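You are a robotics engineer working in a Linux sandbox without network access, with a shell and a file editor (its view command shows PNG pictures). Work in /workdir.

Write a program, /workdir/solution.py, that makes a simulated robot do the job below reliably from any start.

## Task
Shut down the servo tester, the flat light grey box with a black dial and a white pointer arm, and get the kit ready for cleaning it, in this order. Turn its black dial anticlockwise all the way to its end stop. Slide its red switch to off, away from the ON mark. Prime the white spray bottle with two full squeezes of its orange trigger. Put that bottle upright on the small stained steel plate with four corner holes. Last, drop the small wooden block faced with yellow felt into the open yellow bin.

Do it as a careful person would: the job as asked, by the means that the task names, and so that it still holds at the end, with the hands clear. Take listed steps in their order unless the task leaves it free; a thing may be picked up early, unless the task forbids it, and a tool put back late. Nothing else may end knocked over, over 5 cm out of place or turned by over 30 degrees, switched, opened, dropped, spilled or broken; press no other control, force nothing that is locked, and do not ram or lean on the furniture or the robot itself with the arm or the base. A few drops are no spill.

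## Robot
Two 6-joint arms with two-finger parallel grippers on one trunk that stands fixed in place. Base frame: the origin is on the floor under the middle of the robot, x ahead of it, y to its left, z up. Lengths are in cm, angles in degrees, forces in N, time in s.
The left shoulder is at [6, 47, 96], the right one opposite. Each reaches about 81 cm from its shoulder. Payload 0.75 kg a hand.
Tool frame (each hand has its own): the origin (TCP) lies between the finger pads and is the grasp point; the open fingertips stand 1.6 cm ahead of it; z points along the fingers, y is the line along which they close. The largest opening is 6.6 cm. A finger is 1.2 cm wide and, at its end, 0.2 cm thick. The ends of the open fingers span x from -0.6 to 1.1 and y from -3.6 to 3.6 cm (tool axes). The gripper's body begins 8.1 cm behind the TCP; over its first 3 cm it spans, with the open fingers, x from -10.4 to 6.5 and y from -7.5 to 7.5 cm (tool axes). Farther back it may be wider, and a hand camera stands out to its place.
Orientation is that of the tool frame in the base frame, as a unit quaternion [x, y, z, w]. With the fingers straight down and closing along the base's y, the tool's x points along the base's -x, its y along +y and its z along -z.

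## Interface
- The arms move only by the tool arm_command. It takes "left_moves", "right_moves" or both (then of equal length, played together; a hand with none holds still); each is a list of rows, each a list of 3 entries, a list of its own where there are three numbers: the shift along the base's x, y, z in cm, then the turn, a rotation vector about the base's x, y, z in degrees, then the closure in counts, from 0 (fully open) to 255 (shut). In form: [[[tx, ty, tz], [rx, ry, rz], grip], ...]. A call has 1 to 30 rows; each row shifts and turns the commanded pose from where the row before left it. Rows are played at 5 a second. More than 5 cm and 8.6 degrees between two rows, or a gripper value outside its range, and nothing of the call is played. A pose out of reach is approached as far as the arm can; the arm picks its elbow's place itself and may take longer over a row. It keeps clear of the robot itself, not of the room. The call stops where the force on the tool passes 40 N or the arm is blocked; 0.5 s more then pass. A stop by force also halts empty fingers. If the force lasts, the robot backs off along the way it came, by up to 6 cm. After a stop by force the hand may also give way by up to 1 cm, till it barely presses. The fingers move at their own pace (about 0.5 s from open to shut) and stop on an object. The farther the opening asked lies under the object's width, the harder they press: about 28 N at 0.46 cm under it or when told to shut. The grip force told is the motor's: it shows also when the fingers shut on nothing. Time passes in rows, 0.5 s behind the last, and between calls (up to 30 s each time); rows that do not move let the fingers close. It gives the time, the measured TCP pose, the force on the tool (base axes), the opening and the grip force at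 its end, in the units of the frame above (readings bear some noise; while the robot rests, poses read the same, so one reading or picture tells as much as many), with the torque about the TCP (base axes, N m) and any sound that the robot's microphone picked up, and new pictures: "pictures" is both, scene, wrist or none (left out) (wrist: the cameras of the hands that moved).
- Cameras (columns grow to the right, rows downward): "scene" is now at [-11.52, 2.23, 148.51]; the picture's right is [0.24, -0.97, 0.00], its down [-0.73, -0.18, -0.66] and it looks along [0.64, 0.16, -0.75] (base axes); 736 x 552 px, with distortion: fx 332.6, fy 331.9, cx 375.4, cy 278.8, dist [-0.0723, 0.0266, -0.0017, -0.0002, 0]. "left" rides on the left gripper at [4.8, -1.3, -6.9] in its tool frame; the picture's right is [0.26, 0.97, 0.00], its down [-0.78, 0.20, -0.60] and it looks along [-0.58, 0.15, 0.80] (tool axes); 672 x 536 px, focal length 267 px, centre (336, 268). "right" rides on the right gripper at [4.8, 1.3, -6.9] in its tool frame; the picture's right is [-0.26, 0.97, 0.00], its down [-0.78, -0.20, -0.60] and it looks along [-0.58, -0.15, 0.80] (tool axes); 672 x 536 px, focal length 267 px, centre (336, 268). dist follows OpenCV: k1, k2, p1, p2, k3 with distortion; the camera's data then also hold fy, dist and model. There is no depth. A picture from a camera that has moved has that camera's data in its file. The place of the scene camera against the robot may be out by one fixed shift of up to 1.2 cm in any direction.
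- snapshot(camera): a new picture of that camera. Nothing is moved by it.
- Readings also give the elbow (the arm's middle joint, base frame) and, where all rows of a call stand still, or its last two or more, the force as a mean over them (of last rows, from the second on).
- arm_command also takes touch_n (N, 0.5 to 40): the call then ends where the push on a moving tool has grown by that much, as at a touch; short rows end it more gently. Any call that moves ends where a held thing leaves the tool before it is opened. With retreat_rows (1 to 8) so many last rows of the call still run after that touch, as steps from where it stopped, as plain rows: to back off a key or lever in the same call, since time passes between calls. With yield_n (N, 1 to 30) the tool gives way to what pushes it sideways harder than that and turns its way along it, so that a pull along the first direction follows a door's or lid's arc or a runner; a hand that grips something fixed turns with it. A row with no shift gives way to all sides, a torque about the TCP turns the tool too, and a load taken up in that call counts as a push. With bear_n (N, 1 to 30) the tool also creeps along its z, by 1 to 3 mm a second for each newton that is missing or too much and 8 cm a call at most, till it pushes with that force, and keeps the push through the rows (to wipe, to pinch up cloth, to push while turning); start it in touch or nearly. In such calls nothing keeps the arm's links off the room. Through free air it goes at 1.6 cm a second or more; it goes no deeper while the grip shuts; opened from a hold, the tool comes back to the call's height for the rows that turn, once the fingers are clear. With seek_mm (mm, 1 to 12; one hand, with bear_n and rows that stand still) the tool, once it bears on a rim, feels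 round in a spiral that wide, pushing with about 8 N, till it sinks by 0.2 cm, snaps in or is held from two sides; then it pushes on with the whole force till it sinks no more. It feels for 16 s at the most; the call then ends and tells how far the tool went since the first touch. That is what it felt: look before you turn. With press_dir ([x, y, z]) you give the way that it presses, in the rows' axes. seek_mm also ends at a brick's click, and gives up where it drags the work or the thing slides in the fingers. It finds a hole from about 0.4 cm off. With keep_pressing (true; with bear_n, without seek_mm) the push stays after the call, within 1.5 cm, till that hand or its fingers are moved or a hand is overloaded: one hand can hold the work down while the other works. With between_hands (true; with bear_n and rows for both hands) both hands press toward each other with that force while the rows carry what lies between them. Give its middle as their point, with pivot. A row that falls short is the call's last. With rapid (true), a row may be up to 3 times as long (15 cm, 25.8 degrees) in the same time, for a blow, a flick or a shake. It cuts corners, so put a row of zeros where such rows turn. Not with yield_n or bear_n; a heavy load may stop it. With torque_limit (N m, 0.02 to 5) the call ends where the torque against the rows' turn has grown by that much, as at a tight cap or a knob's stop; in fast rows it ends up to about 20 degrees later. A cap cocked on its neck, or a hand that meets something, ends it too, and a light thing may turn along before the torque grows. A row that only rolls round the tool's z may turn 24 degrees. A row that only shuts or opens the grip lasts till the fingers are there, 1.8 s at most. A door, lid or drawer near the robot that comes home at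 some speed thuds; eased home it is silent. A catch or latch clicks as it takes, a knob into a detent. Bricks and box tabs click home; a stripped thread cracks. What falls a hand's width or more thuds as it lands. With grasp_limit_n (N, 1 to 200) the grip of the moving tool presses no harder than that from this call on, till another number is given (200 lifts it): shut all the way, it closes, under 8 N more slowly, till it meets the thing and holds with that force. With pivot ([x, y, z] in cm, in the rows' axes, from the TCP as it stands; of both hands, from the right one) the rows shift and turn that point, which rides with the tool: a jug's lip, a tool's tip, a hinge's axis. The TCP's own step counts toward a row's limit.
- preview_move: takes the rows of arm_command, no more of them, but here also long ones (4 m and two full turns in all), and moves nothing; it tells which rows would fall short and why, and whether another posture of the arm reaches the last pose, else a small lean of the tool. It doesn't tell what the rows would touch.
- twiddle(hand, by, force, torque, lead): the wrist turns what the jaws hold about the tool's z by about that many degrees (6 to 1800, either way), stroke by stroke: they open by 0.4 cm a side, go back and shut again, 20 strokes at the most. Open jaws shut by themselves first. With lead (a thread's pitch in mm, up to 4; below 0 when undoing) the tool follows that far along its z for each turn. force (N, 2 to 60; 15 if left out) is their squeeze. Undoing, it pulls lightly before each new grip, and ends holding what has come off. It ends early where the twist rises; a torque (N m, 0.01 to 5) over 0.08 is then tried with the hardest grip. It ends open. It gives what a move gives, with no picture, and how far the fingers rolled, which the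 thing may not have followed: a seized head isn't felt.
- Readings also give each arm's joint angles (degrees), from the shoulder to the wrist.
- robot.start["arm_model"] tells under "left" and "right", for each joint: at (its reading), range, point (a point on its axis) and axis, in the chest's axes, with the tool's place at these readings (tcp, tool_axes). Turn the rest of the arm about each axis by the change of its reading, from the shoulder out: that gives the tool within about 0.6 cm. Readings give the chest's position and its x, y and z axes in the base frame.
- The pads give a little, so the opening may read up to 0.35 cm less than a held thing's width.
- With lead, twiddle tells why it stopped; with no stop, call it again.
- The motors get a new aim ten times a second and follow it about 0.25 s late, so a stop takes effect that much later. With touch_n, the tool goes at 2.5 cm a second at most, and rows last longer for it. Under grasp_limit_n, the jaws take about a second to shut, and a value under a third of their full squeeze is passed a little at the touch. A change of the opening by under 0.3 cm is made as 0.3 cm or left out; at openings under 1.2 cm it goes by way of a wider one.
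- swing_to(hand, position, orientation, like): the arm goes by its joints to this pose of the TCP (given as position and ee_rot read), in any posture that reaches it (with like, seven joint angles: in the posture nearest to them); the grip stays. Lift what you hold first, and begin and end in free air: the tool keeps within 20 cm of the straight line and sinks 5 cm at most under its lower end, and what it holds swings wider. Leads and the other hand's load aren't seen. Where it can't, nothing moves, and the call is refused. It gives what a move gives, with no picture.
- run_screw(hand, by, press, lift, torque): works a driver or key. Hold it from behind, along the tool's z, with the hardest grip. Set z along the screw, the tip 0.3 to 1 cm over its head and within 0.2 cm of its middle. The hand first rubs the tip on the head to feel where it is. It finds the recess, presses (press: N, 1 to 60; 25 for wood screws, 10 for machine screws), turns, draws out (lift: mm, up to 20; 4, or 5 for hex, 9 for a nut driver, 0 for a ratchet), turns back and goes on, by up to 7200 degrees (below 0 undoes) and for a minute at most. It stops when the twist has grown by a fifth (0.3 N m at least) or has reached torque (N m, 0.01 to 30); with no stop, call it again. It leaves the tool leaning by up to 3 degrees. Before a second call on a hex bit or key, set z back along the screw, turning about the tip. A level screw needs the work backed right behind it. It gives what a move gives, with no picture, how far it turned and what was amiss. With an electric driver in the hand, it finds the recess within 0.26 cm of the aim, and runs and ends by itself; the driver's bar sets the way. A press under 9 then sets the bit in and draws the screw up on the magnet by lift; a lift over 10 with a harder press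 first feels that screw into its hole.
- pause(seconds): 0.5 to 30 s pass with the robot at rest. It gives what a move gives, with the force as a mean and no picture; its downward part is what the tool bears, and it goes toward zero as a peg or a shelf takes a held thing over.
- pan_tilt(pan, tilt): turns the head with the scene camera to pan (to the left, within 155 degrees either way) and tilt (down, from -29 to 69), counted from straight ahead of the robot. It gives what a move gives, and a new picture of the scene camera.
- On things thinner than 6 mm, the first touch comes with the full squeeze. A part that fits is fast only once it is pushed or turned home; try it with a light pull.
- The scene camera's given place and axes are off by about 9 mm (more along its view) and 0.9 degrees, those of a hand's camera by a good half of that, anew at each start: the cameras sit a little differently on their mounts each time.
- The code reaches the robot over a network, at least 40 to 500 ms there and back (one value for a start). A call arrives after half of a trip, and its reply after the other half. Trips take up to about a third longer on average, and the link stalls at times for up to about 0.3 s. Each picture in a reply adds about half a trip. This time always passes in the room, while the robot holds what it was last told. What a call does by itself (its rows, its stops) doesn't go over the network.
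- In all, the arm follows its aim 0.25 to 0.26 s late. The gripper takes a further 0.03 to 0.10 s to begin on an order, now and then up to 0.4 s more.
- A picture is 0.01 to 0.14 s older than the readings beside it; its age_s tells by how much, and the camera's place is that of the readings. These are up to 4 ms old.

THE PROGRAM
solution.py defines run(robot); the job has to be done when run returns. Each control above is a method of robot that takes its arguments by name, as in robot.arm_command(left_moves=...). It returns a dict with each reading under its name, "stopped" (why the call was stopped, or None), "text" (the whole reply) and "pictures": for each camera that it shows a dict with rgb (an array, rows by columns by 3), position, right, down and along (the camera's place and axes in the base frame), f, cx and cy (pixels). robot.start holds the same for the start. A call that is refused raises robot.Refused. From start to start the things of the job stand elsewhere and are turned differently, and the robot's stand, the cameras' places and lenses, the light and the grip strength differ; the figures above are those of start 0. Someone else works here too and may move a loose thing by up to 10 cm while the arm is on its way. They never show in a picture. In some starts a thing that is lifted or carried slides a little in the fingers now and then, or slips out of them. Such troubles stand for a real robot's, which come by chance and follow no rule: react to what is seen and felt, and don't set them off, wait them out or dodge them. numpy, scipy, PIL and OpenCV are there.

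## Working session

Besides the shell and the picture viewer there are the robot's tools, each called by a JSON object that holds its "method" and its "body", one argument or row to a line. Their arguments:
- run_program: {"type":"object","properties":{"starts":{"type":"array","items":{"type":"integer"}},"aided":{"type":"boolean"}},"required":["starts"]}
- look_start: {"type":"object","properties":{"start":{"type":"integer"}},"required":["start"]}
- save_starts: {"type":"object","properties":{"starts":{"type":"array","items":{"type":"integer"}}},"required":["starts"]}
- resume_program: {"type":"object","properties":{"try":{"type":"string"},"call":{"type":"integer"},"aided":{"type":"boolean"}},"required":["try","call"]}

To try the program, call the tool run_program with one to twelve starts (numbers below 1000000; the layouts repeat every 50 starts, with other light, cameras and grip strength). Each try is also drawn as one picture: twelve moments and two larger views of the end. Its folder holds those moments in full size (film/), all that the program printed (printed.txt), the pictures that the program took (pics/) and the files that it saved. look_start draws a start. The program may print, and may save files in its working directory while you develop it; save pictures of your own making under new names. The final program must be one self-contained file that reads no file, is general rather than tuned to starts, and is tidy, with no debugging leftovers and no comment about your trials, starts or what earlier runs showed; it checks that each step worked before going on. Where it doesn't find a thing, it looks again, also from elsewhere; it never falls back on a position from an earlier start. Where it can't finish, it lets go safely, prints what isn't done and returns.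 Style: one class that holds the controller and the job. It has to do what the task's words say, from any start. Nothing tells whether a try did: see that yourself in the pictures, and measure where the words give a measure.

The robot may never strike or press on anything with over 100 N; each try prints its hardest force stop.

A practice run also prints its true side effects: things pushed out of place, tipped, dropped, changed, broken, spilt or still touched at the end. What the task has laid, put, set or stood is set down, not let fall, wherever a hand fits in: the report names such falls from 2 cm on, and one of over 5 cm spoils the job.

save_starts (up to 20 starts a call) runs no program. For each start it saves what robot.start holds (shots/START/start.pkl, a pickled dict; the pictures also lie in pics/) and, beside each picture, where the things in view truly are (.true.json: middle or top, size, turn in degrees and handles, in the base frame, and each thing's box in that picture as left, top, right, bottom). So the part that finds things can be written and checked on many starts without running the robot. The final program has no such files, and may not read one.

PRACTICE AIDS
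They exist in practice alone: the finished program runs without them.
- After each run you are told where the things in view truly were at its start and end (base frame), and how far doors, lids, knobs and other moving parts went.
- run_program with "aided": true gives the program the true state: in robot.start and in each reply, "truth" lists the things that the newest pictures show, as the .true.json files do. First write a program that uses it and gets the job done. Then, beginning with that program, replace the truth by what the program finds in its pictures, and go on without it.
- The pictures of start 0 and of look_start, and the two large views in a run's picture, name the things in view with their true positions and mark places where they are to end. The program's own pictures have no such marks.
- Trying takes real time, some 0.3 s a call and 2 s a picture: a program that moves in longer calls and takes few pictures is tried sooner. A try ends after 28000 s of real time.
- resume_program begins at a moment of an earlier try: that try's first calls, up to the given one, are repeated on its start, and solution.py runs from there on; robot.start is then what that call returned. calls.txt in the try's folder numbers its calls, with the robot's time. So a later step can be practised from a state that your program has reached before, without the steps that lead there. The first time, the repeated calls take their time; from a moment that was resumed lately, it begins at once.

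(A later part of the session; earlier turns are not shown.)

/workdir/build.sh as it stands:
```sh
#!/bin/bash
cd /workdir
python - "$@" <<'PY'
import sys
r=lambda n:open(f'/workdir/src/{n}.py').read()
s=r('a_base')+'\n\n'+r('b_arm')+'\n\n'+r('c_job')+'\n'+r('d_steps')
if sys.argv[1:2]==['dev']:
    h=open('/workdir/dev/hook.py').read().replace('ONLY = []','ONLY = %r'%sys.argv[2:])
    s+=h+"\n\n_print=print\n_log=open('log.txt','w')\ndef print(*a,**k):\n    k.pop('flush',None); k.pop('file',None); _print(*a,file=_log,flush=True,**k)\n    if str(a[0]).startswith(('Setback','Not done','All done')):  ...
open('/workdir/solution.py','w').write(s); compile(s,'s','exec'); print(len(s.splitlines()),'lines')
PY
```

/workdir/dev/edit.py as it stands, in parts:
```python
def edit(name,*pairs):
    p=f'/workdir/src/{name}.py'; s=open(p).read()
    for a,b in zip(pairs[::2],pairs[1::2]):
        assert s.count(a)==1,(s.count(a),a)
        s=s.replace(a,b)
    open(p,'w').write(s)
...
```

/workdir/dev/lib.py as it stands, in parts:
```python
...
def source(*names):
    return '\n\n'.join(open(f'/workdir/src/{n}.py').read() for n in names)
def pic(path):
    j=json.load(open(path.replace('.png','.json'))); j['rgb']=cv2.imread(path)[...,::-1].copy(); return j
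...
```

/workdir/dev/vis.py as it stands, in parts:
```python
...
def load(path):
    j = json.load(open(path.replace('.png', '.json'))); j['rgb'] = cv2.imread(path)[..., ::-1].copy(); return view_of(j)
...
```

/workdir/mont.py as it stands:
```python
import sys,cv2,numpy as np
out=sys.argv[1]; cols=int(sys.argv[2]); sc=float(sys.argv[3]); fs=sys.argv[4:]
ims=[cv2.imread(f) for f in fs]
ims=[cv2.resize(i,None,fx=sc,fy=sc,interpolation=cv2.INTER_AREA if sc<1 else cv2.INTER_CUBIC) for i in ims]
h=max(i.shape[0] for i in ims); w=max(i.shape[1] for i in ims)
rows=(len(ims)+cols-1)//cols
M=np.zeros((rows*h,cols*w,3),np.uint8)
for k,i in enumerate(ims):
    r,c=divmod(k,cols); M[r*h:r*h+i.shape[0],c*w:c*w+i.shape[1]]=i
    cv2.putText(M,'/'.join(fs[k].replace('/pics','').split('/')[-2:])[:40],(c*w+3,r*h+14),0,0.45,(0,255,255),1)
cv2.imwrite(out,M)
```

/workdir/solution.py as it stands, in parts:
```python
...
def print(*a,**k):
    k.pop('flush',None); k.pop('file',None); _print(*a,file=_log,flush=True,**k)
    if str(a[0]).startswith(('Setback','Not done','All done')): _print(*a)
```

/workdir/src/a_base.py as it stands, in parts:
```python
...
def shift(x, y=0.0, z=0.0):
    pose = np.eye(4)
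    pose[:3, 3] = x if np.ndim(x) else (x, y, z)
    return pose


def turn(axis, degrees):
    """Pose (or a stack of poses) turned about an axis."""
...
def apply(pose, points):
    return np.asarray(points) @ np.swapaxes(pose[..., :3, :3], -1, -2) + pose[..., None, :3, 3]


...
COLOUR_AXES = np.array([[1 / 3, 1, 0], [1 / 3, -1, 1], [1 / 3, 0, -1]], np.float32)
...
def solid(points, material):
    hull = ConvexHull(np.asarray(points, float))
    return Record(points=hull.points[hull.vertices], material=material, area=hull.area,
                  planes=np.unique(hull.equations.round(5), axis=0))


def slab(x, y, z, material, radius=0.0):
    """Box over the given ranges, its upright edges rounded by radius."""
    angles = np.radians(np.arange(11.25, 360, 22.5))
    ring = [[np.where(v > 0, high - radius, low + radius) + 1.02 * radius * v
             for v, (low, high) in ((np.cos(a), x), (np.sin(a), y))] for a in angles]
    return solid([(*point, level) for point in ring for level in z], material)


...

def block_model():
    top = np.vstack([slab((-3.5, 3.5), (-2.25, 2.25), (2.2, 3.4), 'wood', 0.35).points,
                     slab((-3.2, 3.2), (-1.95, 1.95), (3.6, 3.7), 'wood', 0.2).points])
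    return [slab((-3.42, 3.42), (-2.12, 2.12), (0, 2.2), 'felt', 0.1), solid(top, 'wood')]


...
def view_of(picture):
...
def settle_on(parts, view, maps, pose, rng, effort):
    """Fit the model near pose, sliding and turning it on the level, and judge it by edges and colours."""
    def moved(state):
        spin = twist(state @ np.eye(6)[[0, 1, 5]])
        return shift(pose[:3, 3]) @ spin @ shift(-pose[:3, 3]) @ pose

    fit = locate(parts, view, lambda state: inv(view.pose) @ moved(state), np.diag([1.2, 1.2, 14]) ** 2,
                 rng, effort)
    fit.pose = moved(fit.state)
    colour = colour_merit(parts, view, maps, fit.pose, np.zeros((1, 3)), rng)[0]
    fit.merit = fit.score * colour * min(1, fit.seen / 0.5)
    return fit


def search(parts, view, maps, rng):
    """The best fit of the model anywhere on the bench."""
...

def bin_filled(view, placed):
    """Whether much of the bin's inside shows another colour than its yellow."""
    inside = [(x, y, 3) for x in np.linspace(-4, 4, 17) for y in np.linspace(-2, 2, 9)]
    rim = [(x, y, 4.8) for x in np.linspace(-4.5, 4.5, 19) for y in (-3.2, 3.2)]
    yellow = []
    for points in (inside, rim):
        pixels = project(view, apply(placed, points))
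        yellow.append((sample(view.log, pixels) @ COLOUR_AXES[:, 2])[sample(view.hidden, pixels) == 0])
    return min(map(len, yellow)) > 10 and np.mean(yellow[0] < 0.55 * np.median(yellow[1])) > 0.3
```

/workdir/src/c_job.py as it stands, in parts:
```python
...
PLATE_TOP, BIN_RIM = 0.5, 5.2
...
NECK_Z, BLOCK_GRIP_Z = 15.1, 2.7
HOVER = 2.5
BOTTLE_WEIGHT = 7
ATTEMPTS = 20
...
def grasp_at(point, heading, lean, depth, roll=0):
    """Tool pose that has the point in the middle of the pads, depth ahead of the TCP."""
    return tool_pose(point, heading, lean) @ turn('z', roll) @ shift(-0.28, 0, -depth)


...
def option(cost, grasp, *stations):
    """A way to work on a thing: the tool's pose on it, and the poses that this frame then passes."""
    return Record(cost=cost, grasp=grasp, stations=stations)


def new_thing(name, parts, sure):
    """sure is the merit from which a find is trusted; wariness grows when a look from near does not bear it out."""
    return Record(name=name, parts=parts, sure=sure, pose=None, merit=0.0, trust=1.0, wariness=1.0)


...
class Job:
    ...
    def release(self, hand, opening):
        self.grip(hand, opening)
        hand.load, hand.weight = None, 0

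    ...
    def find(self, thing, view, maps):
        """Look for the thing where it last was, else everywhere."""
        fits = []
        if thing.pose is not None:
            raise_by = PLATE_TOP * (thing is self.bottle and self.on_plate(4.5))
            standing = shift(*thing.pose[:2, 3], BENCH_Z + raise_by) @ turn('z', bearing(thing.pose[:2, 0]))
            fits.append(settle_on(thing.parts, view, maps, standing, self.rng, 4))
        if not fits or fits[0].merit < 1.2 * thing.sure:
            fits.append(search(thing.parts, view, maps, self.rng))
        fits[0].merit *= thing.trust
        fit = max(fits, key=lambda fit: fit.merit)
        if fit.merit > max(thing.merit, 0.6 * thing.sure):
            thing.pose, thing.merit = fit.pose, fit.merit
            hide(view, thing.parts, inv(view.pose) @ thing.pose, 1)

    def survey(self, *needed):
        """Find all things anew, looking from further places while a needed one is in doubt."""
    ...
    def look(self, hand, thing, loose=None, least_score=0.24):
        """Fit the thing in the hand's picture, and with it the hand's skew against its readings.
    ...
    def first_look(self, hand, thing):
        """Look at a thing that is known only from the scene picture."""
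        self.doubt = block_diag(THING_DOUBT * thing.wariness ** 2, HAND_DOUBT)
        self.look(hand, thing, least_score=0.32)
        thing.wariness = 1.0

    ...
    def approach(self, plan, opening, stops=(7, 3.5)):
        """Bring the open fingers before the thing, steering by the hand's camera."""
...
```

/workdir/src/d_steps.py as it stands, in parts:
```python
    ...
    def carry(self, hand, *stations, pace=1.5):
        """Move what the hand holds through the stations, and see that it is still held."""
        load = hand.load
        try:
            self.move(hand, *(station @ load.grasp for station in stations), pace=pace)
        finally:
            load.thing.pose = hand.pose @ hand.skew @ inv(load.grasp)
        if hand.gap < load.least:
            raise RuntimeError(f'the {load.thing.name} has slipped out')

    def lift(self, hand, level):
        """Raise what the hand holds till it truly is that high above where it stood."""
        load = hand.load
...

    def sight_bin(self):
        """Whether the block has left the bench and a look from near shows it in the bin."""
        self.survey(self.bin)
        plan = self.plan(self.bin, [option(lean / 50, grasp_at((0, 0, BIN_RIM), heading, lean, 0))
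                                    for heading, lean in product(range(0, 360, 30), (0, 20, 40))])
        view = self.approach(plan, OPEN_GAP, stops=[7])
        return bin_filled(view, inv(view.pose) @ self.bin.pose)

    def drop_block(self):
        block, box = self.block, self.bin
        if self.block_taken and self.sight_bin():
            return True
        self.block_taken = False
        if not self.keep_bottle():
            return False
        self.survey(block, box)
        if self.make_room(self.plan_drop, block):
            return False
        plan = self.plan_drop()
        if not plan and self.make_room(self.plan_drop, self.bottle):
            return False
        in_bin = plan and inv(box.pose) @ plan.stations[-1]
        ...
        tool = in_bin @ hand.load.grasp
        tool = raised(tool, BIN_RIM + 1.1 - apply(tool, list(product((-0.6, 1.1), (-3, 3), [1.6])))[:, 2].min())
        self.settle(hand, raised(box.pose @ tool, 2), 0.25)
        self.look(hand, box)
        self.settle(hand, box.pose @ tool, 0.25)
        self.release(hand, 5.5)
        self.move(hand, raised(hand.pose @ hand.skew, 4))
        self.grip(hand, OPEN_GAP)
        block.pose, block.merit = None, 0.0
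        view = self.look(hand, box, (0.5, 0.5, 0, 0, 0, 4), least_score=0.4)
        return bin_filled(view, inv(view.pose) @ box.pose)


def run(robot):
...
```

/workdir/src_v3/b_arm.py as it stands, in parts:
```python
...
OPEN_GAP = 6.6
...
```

```bash
cd /workdir && sed -n 205,250p src/c_job.py; ls runs | tail -8; cat runs/034_start13/log.txt | sed -e 's/err//g; s/score //; s/ mount.*//; s/  */ /g; s/\[ /[/g' | cut -c1-170 | tail -40
```

```text
            via = (start + goal) / 2 + spread * (self.rng.standard_normal(6) - (0, 0.5, 0, 0, 0, 0))
            postures = np.vstack([np.linspace(start, via, 9), np.linspace(via, goal, 9)[1:]])
            lack = (wanted - room(postures)).max()
            if lack < best_lack:
                best, best_lack = postures, lack
            if lack <= 0:
                break
        if best_lack > 2:
            raise RuntimeError('no free way')
        for number, joints in enumerate(best):
            far = abs(joints - hand.joints).max() > (8 if number == 8 and spread else 40)
            if number == 16 or far and abs(joints[4]) > 15:
                yield joints

    def travel(self, hand, goal):
        """Go through free air to a posture; if the robot refuses a way, another one is tried."""
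        for least_spread in (0, 8, 15, 25):
            with suppress(self.robot.Refused):
                for joints in self.free_way(hand, goal, least_spread):
                    self.swing(hand, joints)
                return
        raise RuntimeError('the arm finds no way there')

    def park(self, hand):
        goal = solve(hand, tool_pose(np.multiply(PARK, (1, -hand.side, 1)), 0, 15), 1)
        if abs(goal - hand.joints).max() > 8:
            self.travel(hand, goal)

    def set_down(self, hand, goal):
        """Lower what the hand holds to the goal, and on until it is borne."""
        load = hand.load
        for depth in (0.6, 1.2, 1.8):
            target = raised(goal, -depth) @ load.grasp
            self.move(hand, target, pace=0.5)
            if (hand.pose @ hand.skew)[2, 3] > target[2, 3] + 0.2:
                break
        self.release(hand, load.opening)
        load.thing.pose = hand.pose @ hand.skew @ inv(load.grasp)
        if load.thing is self.bottle:
            hand.way_out = raised(load.planned, -1.4), raised(load.planned, -1.7)

    def release(self, hand, opening):
        self.grip(hand, opening)
        hand.load, hand.weight = None, 0

    def put_back(self, hand):
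033_start19
033_start23
033_start24
033_start6
034_start13
034_start15
034_start19
034_start24
189.3 [131] carried, miss [-0.07 0.01 -0.2 ] [-0.12 0.31 -0.15] q [48.1 48.7] F [2.8, -5.5, 1.5]
 [132] MOVED bottle [61.5 17.4 103.1] > [61.7 17.5 102.3] yaw -59.0 > -59.0 0
190.3 [132] carried, miss [0.1 -0.01 -0.51] [0.79 0.4 0.27] q [49.2 48.8] F [-13.8, 15.0, -3.6]
191.7 [133] slow move miss [-0. 0.14 -0.78] gap 2.48
192.9 [134] -> False
192.9 [135] load 0.42 seen 0.66 [-0.2 -0.2 0.3 0. 0.3 1.7] true [61.9 17.2 101.7] yaw -60.0 tilt 0
196.2 [138] load 0.36 seen 1.00 [-0.1 0. -0.1 -0.2 -0.5 1. ] true [61.9 17.2 101.7] yaw -60.0 tilt 0
197.9 [140] load 0.35 seen 1.00 [-0.1 0. 0. -0. -0.3 0.8] true [61.9 17.2 101.7] yaw -60.0 tilt 0
199.6 [142] load 0.36 seen 0.95 [-0.2 0.1 0. -0.1 -0.2 1.9] true [61.9 17.2 101.7] yaw -60.0 tilt 0
201.8 [144] load 0.40 seen 0.98 [-0.1 -0.1 0. -0.2 -0.6 0.5] true [61.9 17.2 101.7] yaw -60.0 tilt 0
211.7 [149] == put the bottle on the plate
211.7 [150] survey 1.1s bottle 0.39 (-0.1 -0.5 0.5 y2 t0) block 0.86 (0.4 -0.3 0.0 y1 t0) bin 0.59 (-0.8 -1.2 0.0 y-5 t0) tester 0.40 (0.3 -0.2 0.0 y0 t0) plate 0.36 (-0.
211.7 [150] -> True
211.7 [150] == drop the block into the bin
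211.7 [151] survey 1.1s bottle 0.34 (-0.2 -0.6 0.5 y1 t0) block 0.96 (0.4 -0.3 0.0 y1 t0) bin 0.57 (-0.8 -1.2 0.0 y-5 t0) tester 0.40 (0.3 -0.2 0.0 y0 t0) plate 0.45 (-0.
211.7 [152] survey 1.1s bottle 0.42 (-0.2 -0.6 0.5 y1 t0) block 0.88 (0.4 -0.3 0.0 y1 t0) bin 0.59 (-0.8 -1.2 0.0 y-5 t0) tester 0.41 (0.3 -0.2 0.0 y0 t0) plate 0.26 (-0.
211.7 [152] plan block left flip 1 cost 1.85 heading 3 lean 40 [57. 21. 76. -38. 65. 71.] goal [61. 38.]
221.3 [156] look block 0.57 seen 1.00 (0.0 -0.4 -0.0 y0 t0) d [-0.37 -0.08 -0. -0.88] skew [-0.3 0.2 0. -0.6 -0.5 0.2]
224.3 [159] look block 0.49 seen 1.00 (0.0 -0.2 -0.0 y1 t0) d [-0.01 0.16 0. 0.3 ] skew [-0.2 0.2 0.1 -0.7 -0.5 -0.1]
226.3 [161] look block 0.43 seen 1.00 (0.0 -0.2 0.0 y1 t0) d [-0.01 0.04 0. 0.31] skew [-0.2 0.2 0.1 -0.6 -0.6 -0.2]
229.5 [163] closed in, miss [-0.04 -0.06 0.05] [0.1 -0. 0.3] 
232.6 [165] pinch gap 4.42
 [166] MOVED block [51.8 9.8 91.9] > [51.7 10. 94.1] yaw -178.0 > -178.0 0
234.2 [166] carried, miss [-0.04 0.14 -0.19] [0.4 -0.1 -0.1] q [32. 72.1] F [-2.2, 1.3, -9.0]
234.2 [166] lifted 2.3 gap 4.42
 [167] MOVED block [51.7 10. 94.1] > [53.1 15.8 91.8] yaw -178.0 > -178.0 0
 [167] STOPPED stopped in row 7 (left hand): the held thing left the tool; the commanded pose is now the measured one [([51.68, 17.37, 97.55], [-2.5, 3.0, -2.6], [43.5, 2
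Setback (drop the block into the bin): stopped in row 7 (left hand): the held thing left the tool; the commanded pose is now the measured one
244.7 [171] == drop the block into the bin
244.7 [172] survey 1.1s bottle 0.46 (-0.6 -0.5 0.5 y1 t0) block 0.73 (-0.1 -0.1 0.0 y3 t0) bin 0.57 (-1.2 -1.1 0.0 y-5 t0) tester 0.34 (-0.1 -0.1 0.0 y0 t0) plate 0.45 (-
244.7 [172] plan bin left flip 1 cost 0.53 heading -0 lean 20 [11. 17. 69. -4. 75. 11.] goal 
250.2 [176] look bin 0.68 seen 1.00 (-0.0 -0.3 -0.0 y-1 t0) d [-1.4 -0.12 -0.03 4.56] skew [0.3 -0.1 -0.5 -0.1 0.8 1.5]
253.5 [179] look bin 0.78 seen 0.99 (-0.4 -0.1 -0.0 y-1 t0) d [0.16 -0.4 0. -0. ] skew [0.5 0. -0.2 -0.6 0.7 1.6]
 bin_filled True
253.5 [179] -> True
259.7 [182] == see that the bottle still stands on the plate
259.7 [183] survey 1.2s bottle 0.45 (0.2 0.6 0.5 y1 t0) block 0.82 (0.9 0.8 0.0 y1 t0) bin 0.60 (-0.4 -0.0 0.0 y-5 t0) tester 0.37 (0.7 1.0 0.0 y0 t0) plate 0.50 (0.3 0.6
259.7 [183] -> True
All done.
cpu 28 s
```

```bash
cd /workdir && ls runs/034_start13 runs/034_start13/pics | tail -30; grep -n "bin_filled" runs/03*/log.txt | head -40
```

```text
161_left.json
161_left.png
164_left.json
164_left.png
166_left.json
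166_left.png
169_left.json
169_left.png
171_left.json
171_left.png
178_scene.json
178_scene.png
179_scene.json
179_scene.png
180_scene.json
180_scene.png
184_left.json
184_left.png
187_left.json
187_left.png
189_left.json
189_left.png
202_scene.json
202_scene.png
206_left.json
206_left.png
209_left.json
209_left.png
214_scene.json
214_scene.png
runs/030_start0/log.txt:85:         bin_filled False
runs/030_start0/log.txt:108:         bin_filled True
runs/030_start16/log.txt:161:         bin_filled True
runs/030_start5/log.txt:195:         bin_filled True
runs/030_start7/log.txt:104:         bin_filled True
runs/033_start15/log.txt:109:         bin_filled False
runs/033_start23/log.txt:123:         bin_filled False
runs/033_start23/log.txt:155:         bin_filled False
runs/033_start23/log.txt:185:         bin_filled False
runs/033_start23/log.txt:211:         bin_filled True
runs/033_start24/log.txt:176:         bin_filled True
runs/033_start6/log.txt:108:         bin_filled True
runs/034_start13/log.txt:108:         bin_filled True
runs/034_start15/log.txt:111:         bin_filled True
runs/034_start19/log.txt:102:         bin_filled True
runs/034_start24/log.txt:268:         bin_filled True
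```

```bash
cd /workdir && rm -f m.png && python mont.py m.png 2 0.8 runs/034_start13/pics/206_left.png runs/034_start13/pics/209_left.png $(ls runs/034_start15/pics/*_left.png runs/034_start15/pics/*_right.png | sort -t/ -k4 | tail -1) $(ls runs/034_start19/pics/*_left.png runs/034_start19/pics/*_right.png | sort -t/ -k4 | tail -1)
```

```text
(no output)
```

View /workdir/m.png

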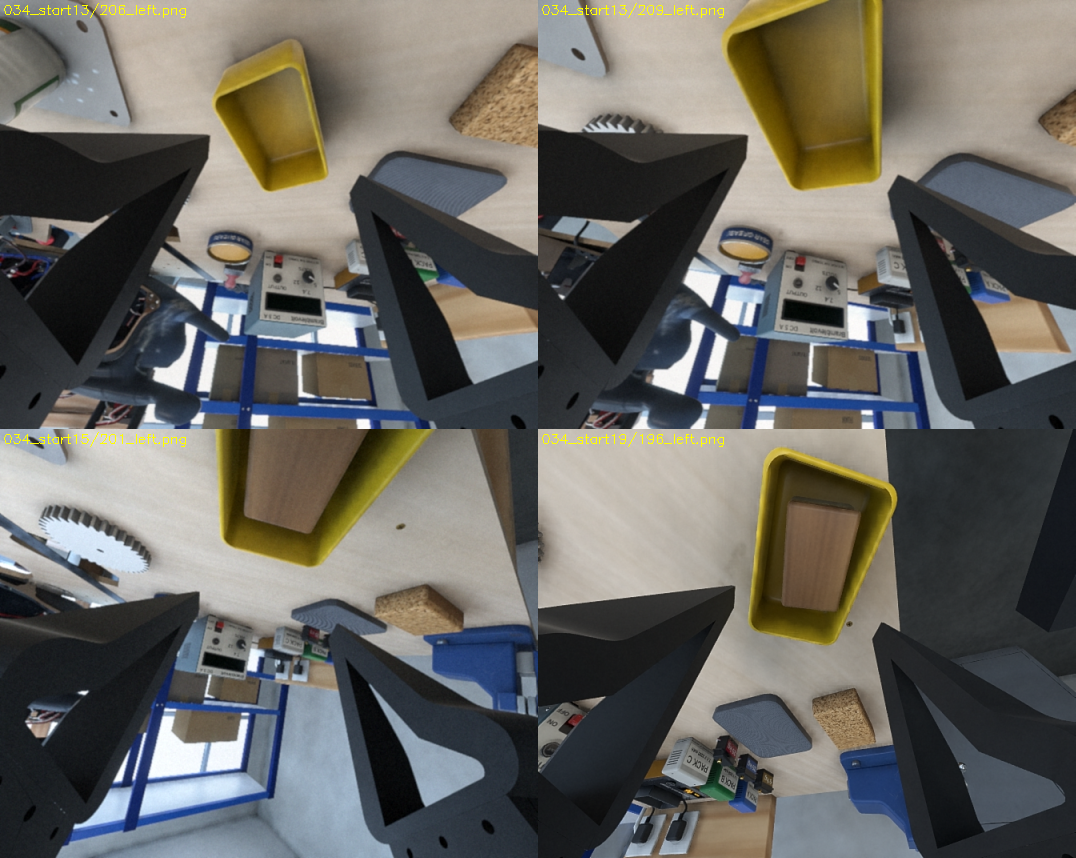

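```bash
cd /workdir && cat dev/lib.py | head -80; for r in runs/030_start{0,16,5,7} runs/033_start{23,24,6} runs/034_start{15,19,24}; do echo $r $(grep survey $r/log.txt | tail -1 | sed -e 's/err//g' | grep -o 'block [0-9.]* [^b]*'); done
```

```text
import sys,json,pickle,glob,os,time
import numpy as np, cv2
np.set_printoptions(linewidth=200,suppress=True,precision=2)
def source(*names):
    return '\n\n'.join(open(f'/workdir/src/{n}.py').read() for n in names)
def pic(path):
    j=json.load(open(path.replace('.png','.json'))); j['rgb']=cv2.imread(path)[...,::-1].copy(); return j
def truth(s):
    th={}
    for c in ['left','right','scene']:
        for t in json.load(open(f'/workdir/shots/{s}/pics/000_{c}.true.json'))['things']: th[t['name']]=t
    return th
NAMES=dict(tester='servo tester',bottle='flux remover bottle',plate='steel plate',block='felt block',bin='parts bin')
def true_pose(G,th,name):
    shift,turn=G['shift'],G['turn']
    if name=='tester' and 'servo tester' not in th:
        c=th['servo dial']['centre']; return shift(c[0]+.6,c[1]-3.9,90)
    t=th[NAMES[name]]; T=shift(t['centre'][0],t['centre'][1],90)
    if name=='tester': return T@turn('z',t['yaw']+90)
    if name=='bottle': return T@turn('z',t['yaw']+180)@shift(-.8)
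    return T@turn('z',t['yaw'])
def draw(G,parts,view,placed,size=300,pad=10):
    P,N,W=G['outline'](parts,view,placed,700); uv=G['project'](view,G['apply'](placed,P)); h,w=view.log.shape[:2]
    uv=uv[(uv>0).all(1)&(uv<[w,h]).all(1)]
    rgb=(np.exp(view.log)-15).clip(0,255); rgb[view.hidden>0]=rgb[view.hidden>0]*[1,1,.5]+[0,0,60]; rgb=rgb.astype('u1')
    if len(uv)<2: uv=np.array([[0,0],[w,h]])
    l,t=np.maximum(uv.min(0)-pad,0).astype(int); r,b=np.minimum(uv.max(0)+pad,[w,h]).astype(int); S=size/max(r-l,b-t)
    im=cv2.resize(rgb[t:b,l:r,::-1],None,fx=S,fy=S,interpolation=cv2.INTER_CUBIC)
    for p in uv: cv2.circle(im,tuple(((p-[l,t]+.5)*S).astype(int).tolist()),0,(0,255,0),-1)
    return im
def label(im,text):
    cv2.putText(im,text,(2,12),0,.42,(0,0,0),3); cv2.putText(im,text,(2,12),0,.42,(0,255,255),1); return im
def sheet(ims,out,cols):
    h=max(i.shape[0] for i in ims); w=max(i.shape[1] for i in ims); M=np.zeros((((len(ims)+cols-1)//cols)*h,cols*w,3),'u1')
    for k,i in enumerate(ims): M[k//cols*h:k//cols*h+i.shape[0],k%cols*w:k%cols*w+i.shape[1]]=i
    cv2.imwrite(out,M)
runs/030_start0 block 0.00 -
runs/030_start16 block 0.00 -
runs/030_start5 block 0.00 -
runs/030_start7 block 0.00 -
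runs/033_start23 block 0.00 -
runs/033_start24 block 0.00 -
runs/033_start6 block 0.00 -
runs/034_start15 block 0.25 (1.0 0.5 0.0 y1 t0)
runs/034_start19 block 0.00 -
runs/034_start24 block 0.00 -
```

```bash
cd /workdir && cat > dev/t_bin.py <<'EOF'
import sys; sys.path.insert(0,'/workdir/dev')
from lib import *
exec(source('a_base'))
rng=np.random.default_rng(0)
ims=[]
files=sys.argv[1:]
for f in files:
    p=pic(f); view=view_of(p)
    # find the bin from colour: the biggest yellow blob
    c=view.log@COLOUR_AXES
    m=((c[...,2]>0.7)&(c[...,1]<0.3)).astype('u1')
    n,lab,st,cen=cv2.connectedComponentsWithStats(m)
    k=1+st[1:,4].argmax()
    hull=cv2.convexHull(np.argwhere(lab==k)[:,::-1].astype(np.int32)); M=np.zeros_like(m); cv2.fillConvexPoly(M,hull,1)
    M=cv2.erode(M,np.ones((9,9)))>0
    y=c[(lab==k)]; ym=np.median(y,0)
    odd=c[M&(c[...,2]<0.55*ym[2])]
    print(f[5:],'yellow',ym,'odd share %.2f'%(len(odd)/M.sum()),np.percentile(odd[:,1],[10,50,90]) if len(odd) else '',np.percentile(odd[:,2],[10,50,90]) if len(odd) else '')
EOF
python dev/t_bin.py runs/034_start13/pics/20[69]_left.png $(for r in runs/030_start{0,16,5,7} runs/033_start{23,24,6} runs/034_start{15,19,24}; do ls $r/pics/*_left.png $r/pics/*_right.png | sort -t/ -k4 | tail -1; done)
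```

```text
034_start13/pics/206_left.png yellow [4.44 0.21 1.01] odd share 0.14 [0.1  0.12 0.15] [0.33 0.44 0.54]
034_start13/pics/209_left.png yellow [4.28 0.2  1.15] odd share 0.27 [0.11 0.14 0.17] [0.38 0.52 0.6 ]
030_start0/pics/214_left.png yellow [4.2  0.14 1.06] odd share 0.47 [0.12 0.18 0.21] [0.15 0.21 0.5 ]
030_start16/pics/288_left.png yellow [4.16 0.15 1.09] odd share 0.51 [0.21 0.24 0.26] [0.23 0.27 0.33]
030_start5/pics/341_left.png yellow [4.11 0.19 1.11] odd share 0.57 [0.16 0.18 0.2 ] [0.08 0.12 0.28]
030_start7/pics/211_left.png yellow [4.25 0.15 1.05] odd share 0.42 [0.11 0.22 0.24] [0.23 0.28 0.42]
033_start23/pics/332_left.png yellow [4.13 0.12 1.14] odd share 0.47 [0.2  0.23 0.24] [0.22 0.25 0.33]
033_start24/pics/297_left.png yellow [4.21 0.12 0.94] odd share 0.26 [0.05 0.08 0.13] [0.04 0.06 0.4 ]
033_start6/pics/188_left.png yellow [4.14 0.17 1.08] odd share 0.53 [0.17 0.19 0.23] [0.11 0.14 0.24]
034_start15/pics/201_left.png yellow [4.22 0.12 1.09] odd share 0.50 [0.15 0.18 0.2 ] [0.17 0.19 0.23]
034_start19/pics/196_left.png yellow [4.04 0.15 1.07] odd share 0.49 [0.13 0.21 0.23] [0.22 0.26 0.47]
034_start24/pics/433_left.png yellow [4.17 0.14 1.2 ] odd share 0.56 [0.13 0.14 0.16] [0.1  0.12 0.32]
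```

```bash
cd /workdir && cat dev/edit.py && python - <<'EOF'
import sys; sys.path.insert(0,'dev')
from edit import *
edit('a_base','''def block_model():
    top = np.vstack([slab((-3.5, 3.5), (-2.25, 2.25), (2.2, 3.4), 'wood', 0.35).points,
                     slab((-3.2, 3.2), (-1.95, 1.95), (3.6, 3.7), 'wood', 0.2).points])
    return [slab((-3.42, 3.42), (-2.12, 2.12), (0, 2.2), 'felt', 0.1), solid(top, 'wood')]
''','''def block_model(roll=0):
    """Lying on its felt or, rolled about its length, on another side."""
    felt = slab((-3.42, 3.42), (-2.12, 2.12), (0, 2.2), 'felt', 0.1).points
    wood = np.vstack([slab((-3.5, 3.5), (-2.25, 2.25), (2.2, 3.4), 'wood', 0.35).points,
                      slab((-3.2, 3.2), (-1.95, 1.95), (3.6, 3.7), 'wood', 0.2).points])
    lie = shift(0, 0, 2.25 if roll % 180 else 1.85) @ turn('x', roll) @ shift(0, 0, -1.85)
    return [solid(apply(lie, felt), 'felt'), solid(apply(lie, wood), 'wood')]
''','''    fit.pose = moved(fit.state)
''','''    fit.pose, fit.parts = moved(fit.state), parts
''','''def bin_filled(view, placed):
    """Whether much of the bin's inside shows another colour than its yellow."""''','''def bin_filled(view, placed, paleness):
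    """Whether much of the bin's inside has less than that share of the yellow that its rim has."""''',
'''np.mean(yellow[0] < 0.55 * np.median(yellow[1])) > 0.3''','''np.mean(yellow[0] < paleness * np.median(yellow[1])) > 0.25''')
edit('c_job','''    return Record(name=name, parts=parts, sure=sure, pose=None, merit=0.0, trust=1.0, wariness=1.0)''',
'''    return Record(name=name, parts=parts, tumbled=[], sure=sure, pose=None, merit=0.0, trust=1.0, wariness=1.0)''',
'''            fits.append(search(thing.parts, view, maps, self.rng))
''','''            fits += [search(parts, view, maps, self.rng) for parts in thing.tumbled or [thing.parts]]
''','''            thing.pose, thing.merit = fit.pose, fit.merit
''','''            thing.pose, thing.parts, thing.merit = fit.pose, fit.parts, fit.merit
''','''        if hand.gap < load.least:
            self.release(hand, load.opening)
''','''        if hand.gap < load.least:
            self.release(hand, load.opening)
            if load.thing is self.block:
                self.block.tumbled = [block_model(roll) for roll in (0, 90, 180)]
''')
block('d_steps','    def sight_bin(self):','        self.block_taken = False\n','''    def sight_bin(self):
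        """Whether the block was let go over the bin, doesn't lie beside it, and shows in it from near."""
        block, box = self.block, self.bin
        if norm((block.pose - box.pose)[:2, 3]) > 9:
            return False
        self.survey(box)
        if block.merit > block.sure and norm((block.pose - box.pose)[:2, 3]) > 4.5:
            return False
        plan = self.plan(box, [option(lean / 50, grasp_at((0, 0, BIN_RIM), heading, lean, 0))
                               for heading, lean in product(range(0, 360, 30), (0, 20, 40))])
        view = self.approach(plan, OPEN_GAP, stops=[7])
        return bin_filled(view, inv(view.pose) @ box.pose, FELT_PALENESS)

    def drop_block(self):
        block, box = self.block, self.bin
        if self.block_taken and self.sight_bin():
            return True
''')
EOF
grep -n "block_taken" -A1 src/d_steps.py | head -30
```

```text
def edit(name,*pairs):
    p=f'/workdir/src/{name}.py'; s=open(p).read()
    for a,b in zip(pairs[::2],pairs[1::2]):
        assert s.count(a)==1,(s.count(a),a)
        s=s.replace(a,b)
    open(p,'w').write(s)
def block(name,start,end,new):
    p=f'/workdir/src/{name}.py'; s=open(p).read(); assert s.count(start)==1,(s.count(start),start)
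    a=s.index(start); b=s.index(end,a+1) if end else len(s)
    open(p,'w').write(s[:a]+new+s[b:])
280:        if not (plan and self.bin.merit and not self.block_taken
281-                and self.make_room(lambda: self.suppose(bottle, plan.stations[-1], self.plan_drop), block)):
--
313:        if self.block_taken and self.sight_bin():
314-            return True
315:        self.block_taken = False
316-        if not self.keep_bottle():
--
327:        self.block_taken = True
328-        self.bring(hand, raised(box.pose @ in_bin, 5))
```

```bash
cd /workdir && python - <<'EOF'
import sys; sys.path.insert(0,'dev')
from edit import *
edit('d_steps','''        if block.merit > block.sure and norm((block.pose - box.pose)[:2, 3]) > 4.5:
            return False
''','''        inside = norm((block.pose - box.pose)[:2, 3]) < 4
        if block.merit > (0 if inside else block.sure):
            return inside
''','''        block.pose, block.merit = None, 0.0
''','''        block.pose, block.merit = box.pose, 0.0
''','''        return bin_filled(view, inv(view.pose) @ box.pose)

''','''        return bin_filled(view, inv(view.pose) @ box.pose, WOOD_PALENESS)

''')
edit('c_job','''HOVER = 2.5
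''','''WOOD_PALENESS, FELT_PALENESS = 0.36, 0.55
HOVER = 2.5
''')
EOF
./build.sh dev; cat runs/034_start24/log.txt | sed -e 's/err//g; s/score //; s/ mount.*//; s/  */ /g; s/\[ /[/g' | grep -v "carried\|load \|squeeze\|slow move\|lifted\|closed in\|heard" | cut -c1-165 | head -120
```

```text
1576 lines
 3.5 [2] == turn the dial to its stop
 4.7 [4] survey 4.2s bottle 0.36 (5.3 -1.0 0.0 y-1 t0) block 0.40 (4.3 -0.0 0.0 y-1 t0) bin 0.65 (5.1 1.2 0.0 y-1 t0) tester 0.32 (3.6 -1.0 0.0 y-1 t0) plate 0.26 (5
 4.7 [4] plan tester right flip 1 cost 1.55 heading -31 lean 36 [29. 30. 55. -32. 77. 63.] goal [70. -32.]
 13.5 [8] look tester 0.34 seen 0.99 (1.3 -0.5 -0.0 y-1 t0) d [-2.35 0.45 -0. 0.02] skew [-0.9 0.5 0.2 -1. -1.7 -0.5]
 17.0 [11] look tester 0.31 seen 0.92 (1.2 -0.5 -0.0 y-1 t0) d [-0.09 -0. -0. 0.05] skew [-0.9 0.5 0.2 -1.1 -1.4 -0.6]
 19.2 [13] look tester 0.29 seen 0.87 (1.1 -0.5 -0.0 y-1 t0) d [-0.05 0.03 -0. -0.04] skew [-0.9 0.5 0.1 -1.1 -1.3 -0.7]
 dial_mark -24.0
 26.0 [17] pinch gap 2.32
 [18] MOVED tester [63. -35. 92.7] > [62.9 -35.9 92.8] yaw -90.0 > -88.0 1
 35.8 [22] look tester 0.36 seen 0.99 (0.1 0.2 -0.4 y-2 t1) d [0.09 -0.13 0. 1.81] skew [-0. -0.2 0.4 0.5 -0.5 0.9]
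 dial_mark 60.0
 35.8 [22] -> True
 42.3 [25] == slide the switch to off
 42.3 [26] survey 1.0s bottle 0.53 (2.8 -0.4 0.0 y-3 t0) block 0.59 (1.8 0.5 0.0 y-1 t0) bin 0.87 (2.6 1.8 0.0 y-1 t0) tester 0.38 (1.1 -0.4 0.0 y-1 t0) plate 0.35 (
 42.3 [26] plan tester right flip 1 cost 0.70 heading 1 lean 24 [23. 20. 65. -9. 72. 23.] goal [63. -36.]
 47.6 [30] look tester 0.31 seen 0.99 (1.1 -0.4 0.0 y-1 t0) d [-0.49 -0.05 -0.01 0. ] skew [0. 0. 0. 0. 0. 0.]
Setback (slide the switch to off): the tester is not where it was
 51.8 [32] == slide the switch to off
 51.8 [33] survey 1.1s bottle 0.52 (2.8 -0.4 0.0 y-4 t0) block 0.57 (1.8 0.5 0.0 y-1 t0) bin 0.95 (2.6 1.8 0.0 y-1 t0) tester 0.25 (1.2 -0.5 0.0 y-1 t0) plate 0.40 (
 51.8 [33] plan tester right flip 1 cost 1.08 heading 1 lean 36 [26. 9. 88. -18. 51. 32.] goal [63. -36.]
 57.1 [37] look tester 0.34 seen 1.00 (0.5 -0.7 -0.0 y-1 t0) d [-0.72 -0.14 -0.03 0.2 ] skew [-0.6 -0.1 -0.2 0.2 -1.2 -0.5]
 60.6 [40] look tester 0.36 seen 0.94 (0.5 -0.6 -0.0 y-1 t0) d [-0.01 0.03 -0. -0.29] skew [-0.6 -0. -0.2 0.1 -1.2 -0.4]
 62.8 [42] look tester 0.30 seen 0.87 (0.6 -0.6 -0.0 y-1 t0) d [0.04 0.05 0. -0.1 ] skew [-0.6 -0. -0.2 -0. -1.2 -0.5]
 switch_travel -0.0011996248917431895
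 69.5 [47] pinch gap 1.52
 77.1 [52] look tester 0.33 seen 0.90 (0.7 -0.6 -0.0 y-1 t0) d [-0.2 -0.09 -0. 0.11] skew [-0.7 0.1 -0.1 -0.2 -1.3 -0.6]
 switch_travel 0.9072101962927974
 77.1 [52] -> True
 82.8 [55] == prime the bottle
 82.8 [56] survey 0.9s bottle 0.53 (2.1 -0.5 0.0 y-4 t0) block 0.61 (1.1 0.4 0.0 y-1 t0) bin 0.98 (1.9 1.7 0.0 y-1 t0) tester 0.50 (0.5 -0.6 0.0 y-1 t0) plate 0.40 (
 82.8 [56] plan bottle right flip 1 cost 0.90 heading 8 lean 88 [42. 25. 92. -122. 41. 130.] goal 
 91.3 [62] look bottle 0.57 seen 0.94 (1.0 -0.8 0.0 y-6 t0) d [0.16 -1.19 0.01 -1.57] skew [0.2 0.1 0.2 -0.3 0.1 -1.2]
 94.1 [65] look bottle 0.54 seen 0.90 (1.0 -0.7 0.0 y-5 t0) d [-0.11 0.07 0. 0.83] skew [0.1 0.2 0.2 -0.4 -0.2 -1.1]
 95.7 [67] look bottle 0.56 seen 0.90 (1.0 -0.6 0.0 y-4 t0) d [-0.07 0.02 0. 0.65] skew [0.1 0.1 0.1 -0.4 -0.6 -1.1]
108.4 [77] -> True
125.7 [92] == put the bottle on the plate
125.7 [93] survey 0.4s bottle 0.63 (1.0 -0.6 0.0 y-4 t0) block 0.64 (-0.0 0.3 0.0 y-1 t0) bin 0.88 (0.8 1.6 0.0 y-1 t0) tester 0.36 (-0.6 -0.7 0.0 y-1 t0) plate 0.42
125.7 [93] ROOM False 29s
Setback (put the bottle on the plate): no hand gets at it
125.7 [93] == put the bottle on the plate
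125.7 [94] survey 1.0s bottle 0.57 (1.0 -0.6 0.0 y-5 t0) block 0.56 (-0.0 0.3 0.0 y-1 t0) bin 0.96 (0.8 1.6 0.0 y-1 t0) tester 0.34 (-0.6 -0.7 0.0 y-1 t0) plate 0.37
125.7 [94] plan bottle right flip -1 cost 2.82 heading 8 lean 88 [43. 24. 94. 58. -43. -48.] goal [56. -8.]
167.8 [99] look bottle 0.55 seen 0.99 (0.5 -0.2 -0.0 y-8 t0) d [-0.5 -0.43 -0.01 -2.91] skew [-0.6 -0.2 0.1 0.2 -1. -1.3]
170.9 [102] look bottle 0.59 seen 0.83 (0.6 -0.1 -0.0 y-8 t0) d [-0.05 0.05 -0. 0.2 ] skew [-0.6 -0.2 0. 0.2 -0.8 -1.6]
172.7 [104] look bottle 0.58 seen 0.76 (0.6 -0.1 -0.0 y-8 t0) d [0.04 0.02 -0. 0.43] skew [-0.5 -0.2 -0. 0.3 -0.6 -1.7]
178.5 [108] pinch gap 2.6
 [109] MOVED bottle [69.4 -12.7 101.2] > [69.7 -12.5 103.3] yaw 103.0 > 102.0 1
 [111] MOVED bottle [69.8 -12.4 103.9] > [69.9 -12.3 104.8] yaw 102.0 > 103.0 0
Setback (put the bottle on the plate): no way to carry it there
 [112] MOVED bottle [69.9 -12.3 104.8] > [69.8 -12.5 103.9] yaw 103.0 > 102.0 0
 [113] MOVED bottle [69.8 -12.5 103.9] > [69.4 -12.6 101.2] yaw 102.0 > 103.0 0
204.0 [126] == put the bottle on the plate
204.0 [127] survey 0.9s bottle 0.55 (0.6 -0.1 0.0 y-8 t0) block 0.58 (-0.4 0.7 0.0 y-1 t0) bin 0.85 (0.4 2.0 0.0 y-1 t0) tester 0.36 (-1.0 -0.3 0.0 y-1 t0) plate 0.4
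204.0 [127] plan bottle right flip -1 cost 4.54 heading 5 lean 88 [46. 26. 91. 65. -47. -54.] goal [56. -8.]
215.5 [132] look bottle 0.61 seen 0.99 (0.6 0.1 -0.0 y-10 t0) d [-0.17 0.06 -0.01 -1.94] skew [-0.5 -0. -0. -0. -1. -1.4]
218.7 [135] look bottle 0.59 seen 0.83 (0.7 0.1 -0.0 y-10 t0) d [-0.03 0.01 -0. 0.06] skew [-0.5 -0. -0. -0.1 -1. -1.6]
220.4 [137] look bottle 0.57 seen 0.76 (0.7 0.0 -0.0 y-10 t0) d [0.07 0.04 -0. 0.25] skew [-0.4 -0.1 -0.1 0.1 -0.7 -1.8]
228.4 [144] pinch gap 2.52
 [145] MOVED bottle [69.4 -12.6 101.2] > [69.7 -12.3 103.7] yaw 103.0 > 103.0 1
 [146] MOVED bottle [69.7 -12.3 103.7] > [69.8 -12.3 105. ] yaw 103.0 > 103.0 1
Setback (put the bottle on the plate): no way to carry it there
 [147] MOVED bottle [69.8 -12.3 105. ] > [69.7 -12.4 103.7] yaw 103.0 > 103.0 1
 [148] MOVED bottle [69.7 -12.4 103.7] > [69.4 -12.8 101.4] yaw 103.0 > 102.0 1
251.8 [159] == put the bottle on the plate
251.8 [160] survey 1.0s bottle 0.53 (0.6 0.0 0.0 y-10 t0) block 0.55 (-0.3 0.9 0.0 y-1 t0) bin 0.82 (0.5 2.2 0.0 y-1 t0) tester 0.41 (-0.9 -0.1 0.0 y-1 t0) plate 0.4
251.8 [160] plan bottle right flip 1 cost 5.29 heading 2 lean 88 [47. 28. 88. -112. 49. 123.] goal [56. 12.]
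263.7 [166] look bottle 0.54 seen 0.99 (0.7 -0.5 0.0 y-11 t0) d [0.57 0.04 0. -1.6 ] skew [0.1 0.4 -0. -0.9 0.2 -1.4]
266.9 [169] look bottle 0.60 seen 0.83 (0.7 -0.4 -0.0 y-11 t0) d [-0.11 -0.01 -0.01 0.43] skew [-0. 0.4 -0. -1. 0.4 -1.6]
268.7 [171] look bottle 0.55 seen 0.75 (0.7 -0.4 -0.0 y-11 t0) d [-0.02 0.03 -0. 0.28] skew [-0. 0.4 -0.1 -1. 0.5 -1.7]
276.6 [178] pinch gap 2.56
 [179] MOVED bottle [69.4 -12.6 101.2] > [69.8 -12.4 103.7] yaw 102.0 > 102.0 1
 [180] MOVED bottle [69.8 -12.4 103.7] > [55.3 10.8 105.2] yaw 102.0 > 146.0 1
 [182] MOVED bottle [55.3 10.8 105.2] > [55.6 10.8 102.9] yaw 146.0 > 146.0 1
 [184] MOVED bottle [55.6 10.8 102.2] > [55.5 10.7 101.3] yaw 145.0 > 146.0 1
291.3 [185] ROOM True 5s
291.3 [185] -> False
310.2 [200] == put the bottle on the plate
310.2 [201] survey 0.4s bottle 0.47 (0.3 0.8 0.0 y-6 t0) block 0.68 (-0.2 0.5 0.0 y-1 t0) bin 0.95 (0.6 1.8 0.0 y-1 t0) tester 0.36 (-0.8 -0.6 0.0 y-1 t0) plate 0.37
310.2 [201] plan block right flip -1 cost 3.86 heading 76 lean 56 [27. 27. 79. -121. -47. 99.] goal [54. -2.]
347.2 [206] look block 0.48 seen 1.00 (0.9 0.2 0.0 y-1 t0) d [-0.19 -1.12 0.02 0.33] skew [0.1 0.5 0.1 -0.9 -0.3 -0.9]
350.1 [209] look block 0.42 seen 1.00 (0.8 0.3 0.0 y-0 t0) d [0.05 0.05 0.01 0.21] skew [0.1 0.5 0.2 -0.9 -0.6 -1.2]
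351.8 [211] look block 0.37 seen 1.00 (0.8 0.3 0.0 y-0 t0) d [-0.02 -0.03 -0. 0.26] skew [0.1 0.4 0.2 -0.8 -0.5 -1.4]
357.5 [215] pinch gap 4.56
 [216] MOVED block [55.6 0.4 91.9] > [55.4 0.3 94. ] yaw 84.0 > 84.0 0
 [218] MOVED block [55.7 0.2 94.2] > [54.6 -2.4 94.8] yaw 83.0 > 97.0 1
 [220] MOVED block [54.6 -2.4 94.8] > [54.7 -2. 93.8] yaw 97.0 > 97.0 5
 [221] MOVED block [54.7 -2. 93.8] > [54.6 -2. 93. ] yaw 97.0 > 97.0 5
 [222] MOVED block [54.6 -2. 93. ] > [54.7 -1.9 91.9] yaw 97.0 > 96.0 1
369.2 [223] ROOM True 36s
369.2 [223] -> False
378.4 [228] == put the bottle on the plate
378.4 [229] survey 1.0s bottle 0.44 (1.2 0.5 0.0 y-6 t0) block 0.60 (0.7 0.2 0.0 y0 t0) bin 0.99 (1.7 1.6 0.0 y-1 t0) tester 0.38 (0.3 -0.8 0.0 y-1 t0) plate 0.33 (1
378.4 [229] ROOM False 27s
378.4 [229] plan bottle left flip 1 cost 1.39 heading -25 lean 88 [47. 2. 128. -147. 43. 155.] goal [67. 4.]
414.7 [235] look bottle 0.51 seen 0.99 (1.2 1.7 -0.0 y-3 t0) d [-0.78 0.84 -0.01 2.6 ] skew [-0.1 -0.8 0.1 1.6 -0.1 0.6]
417.6 [238] look bottle 0.42 seen 0.99 (1.1 1.6 -0.0 y-3 t0) d [0.03 -0.14 0. -0.09] skew [-0.1 -0.8 0.1 1.8 -0.2 0.8]
419.3 [240] look bottle 0.23 seen 1.00 (1.1 1.6 -0.0 y-3 t0) d [0. -0.13 0.01 0.13] skew [-0.1 -0.8 0.1 1.8 -0.2 0.8]
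Setback (put the bottle on the plate): the bottle is not where it was
429.2 [245] == put the bottle on the plate
429.2 [246] survey 0.9s bottle 0.27 (1.1 1.6 0.0 y-5 t0) block 0.62 (0.5 1.2 0.0 y-0 t0) bin 0.94 (1.6 2.6 0.0 y-1 t0) tester 0.41 (0.2 0.2 0.0 y-1 t0) plate 0.41 (1
429.2 [246] plan block right flip -1 cost 3.95 heading 84 lean 56 [23. 32. 71. -122. -58. 95.] goal [54. -0.]
466.2 [251] look block 0.41 seen 1.00 (1.3 1.6 0.0 y0 t0) d [0.27 -0.83 0.01 0.69] skew [-0.1 0.4 0.1 -0.7 -0.9 -0.2]
 [253] MOVED block [54.7 -1.9 91.8] > [54.5 -7.2 91.8] yaw 96.0 > 96.0 0
 [254] MOVED block [54.5 -7.2 91.8] > [54.4 -10.7 91.8] yaw 96.0 > 96.0 0
468.9 [254] look block 0.16 seen 1.00 (1.6 10.4 0.0 y0 t0) d [0.07 2.07 0.04 1.68] skew [-0.1 0.4 0.1 -0.7 -0.9 -0.2]
Setback (put the bottle on the plate): the block is not where it was
 [255] MOVED block [54.4 -10.7 91.8] > [54.3 -11.9 91.8] yaw 96.0 > 97.0 0
478.8 [259] == put the bottle on the plate
478.8 [260] survey 1.0s bottle 0.44 (1.9 1.9 0.0 y-6 t0) block 0.31 (1.1 1.3 0.0 y-2 t0) bin 0.92 (2.4 2.9 0.0 y-1 t0) tester 0.42 (1.0 0.6 0.0 y-1 t0) plate 0.38 (2
478.8 [260] plan bottle left flip -1 cost 1.35 heading -25 lean 88 [44. 1. 129. 29. -42. -22.] goal [68. 6.]
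487.8 [266] look bottle 0.52 seen 0.99 (2.1 1.7 -0.0 y-1 t0) d [0.31 -0.03 -0.01 4.6 ] skew [-0.6 -0.1 -0. 0.4 -1.3 1.1]
490.9 [269] look bottle 0.51 seen 0.99 (1.8 1.6 0.0 y-1 t0) d [-0.17 -0.25 0.02 0.13] skew [-0.4 -0.1 0. 0.6 -1.5 1.4]
492.6 [271] look bottle 0.41 seen 1.00 (1.6 1.5 0.0 y-1 t0) d [-0.1 -0.17 0.01 0.18] skew [-0.3 -0.2 0.1 0.8 -1.5 1.3]
501.0 [278] pinch gap 2.92
 [279] MOVED bottle [55.3 10.8 101.3] > [56.5 9.8 104.2] yaw 146.0 > 146.0 1
 [280] MOVED bottle [56.5 9.8 104.2] > [65.9 3.4 104.4] yaw 146.0 > 120.0 2
 [282] MOVED bottle [65.9 3.4 104.4] > [65.8 3.2 102.3] yaw 120.0 > 120.0 3
512.0 [285] -> False
530.1 [301] == put the bottle on the plate
530.1 [302] survey 0.9s bottle 0.45 (2.4 1.1 0.5 y-3 t0) block 0.38 (0.9 0.9 0.0 y-2 t0) bin 0.84 (2.1 2.5 0.0 y-1 t0) tester 0.40 (0.7 0.2 0.0 y-1 t0) plate 0.52 (2
```

```bash
cd /workdir && cat > dev/scores.py <<'EOF'
import re,glob,sys,collections,numpy as np
np.set_printoptions(linewidth=200,suppress=True,precision=2)
D=collections.defaultdict(list)
for f in sorted(glob.glob('runs/0[23]*/log.txt')+glob.glob('runs/0[4-9]*/log.txt')):
    if int(f[5:8])<int(sys.argv[1]): continue
    first=False
    for l in open(f):
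        if ' plan ' in l: first=True
        m=re.search(r'look (\w+) score ([\d.]+) seen ([\d.]+) err\(([-\d.]+) ([-\d.]+) ([-\d.]+) y(-?\d+)',l)
        if m:
            e=np.hypot(float(m[4]),float(m[5])); ok=e<3.2 and abs(int(m[7]))<14
            D[m[1],first,ok].append(float(m[2])); first=False
for k in sorted(D):
    v=np.sort(D[k]); print(k,len(v),v[:8] if k[2] else v[-8:],'median %.2f'%np.median(v))
EOF
python dev/scores.py 28
```

```text
('bin', False, True) 53 [0.25 0.26 0.5  0.5  0.52 0.57 0.58 0.59] median 0.81
('bin', True, False) 1 [0.28] median 0.28
('bin', True, True) 5 [0.57 0.68 0.69 0.7  0.74] median 0.69
('block', False, np.False_) 2 [0.14 0.16] median 0.15
('block', False, True) 80 [0.15 0.18 0.19 0.19 0.19 0.2  0.24 0.25] median 0.45
('block', True, True) 46 [0.24 0.25 0.31 0.31 0.32 0.32 0.32 0.32] median 0.53
('bottle', False, np.False_) 7 [0.18 0.18 0.22 0.28 0.28 0.31 0.41] median 0.28
('bottle', False, True) 138 [0.23 0.23 0.33 0.35 0.35 0.36 0.36 0.38] median 0.51
('bottle', True, np.False_) 15 [0.32 0.35 0.36 0.37 0.38 0.42 0.42 0.44] median 0.32
('bottle', True, True) 72 [0.17 0.19 0.19 0.2  0.4  0.4  0.42 0.43] median 0.56
('tester', False, False) 2 [0.12 0.22] median 0.17
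('tester', False, True) 178 [0.24 0.26 0.27 0.27 0.28 0.28 0.28 0.29] median 0.45
('tester', True, True) 62 [0.28 0.28 0.29 0.31 0.33 0.33 0.34 0.34] median 0.46
```

```bash
cd /workdir && python - <<'EOF'
import sys; sys.path.insert(0,'dev')
from edit import *
edit('c_job','''        self.look(hand, thing, least_score=0.32)
''','''        self.look(hand, thing, least_score=max(0.24, 0.32 - 0.012 * len(self.failed_plans)))
''')
EOF
./build.sh dev
```

```text
1576 lines
```

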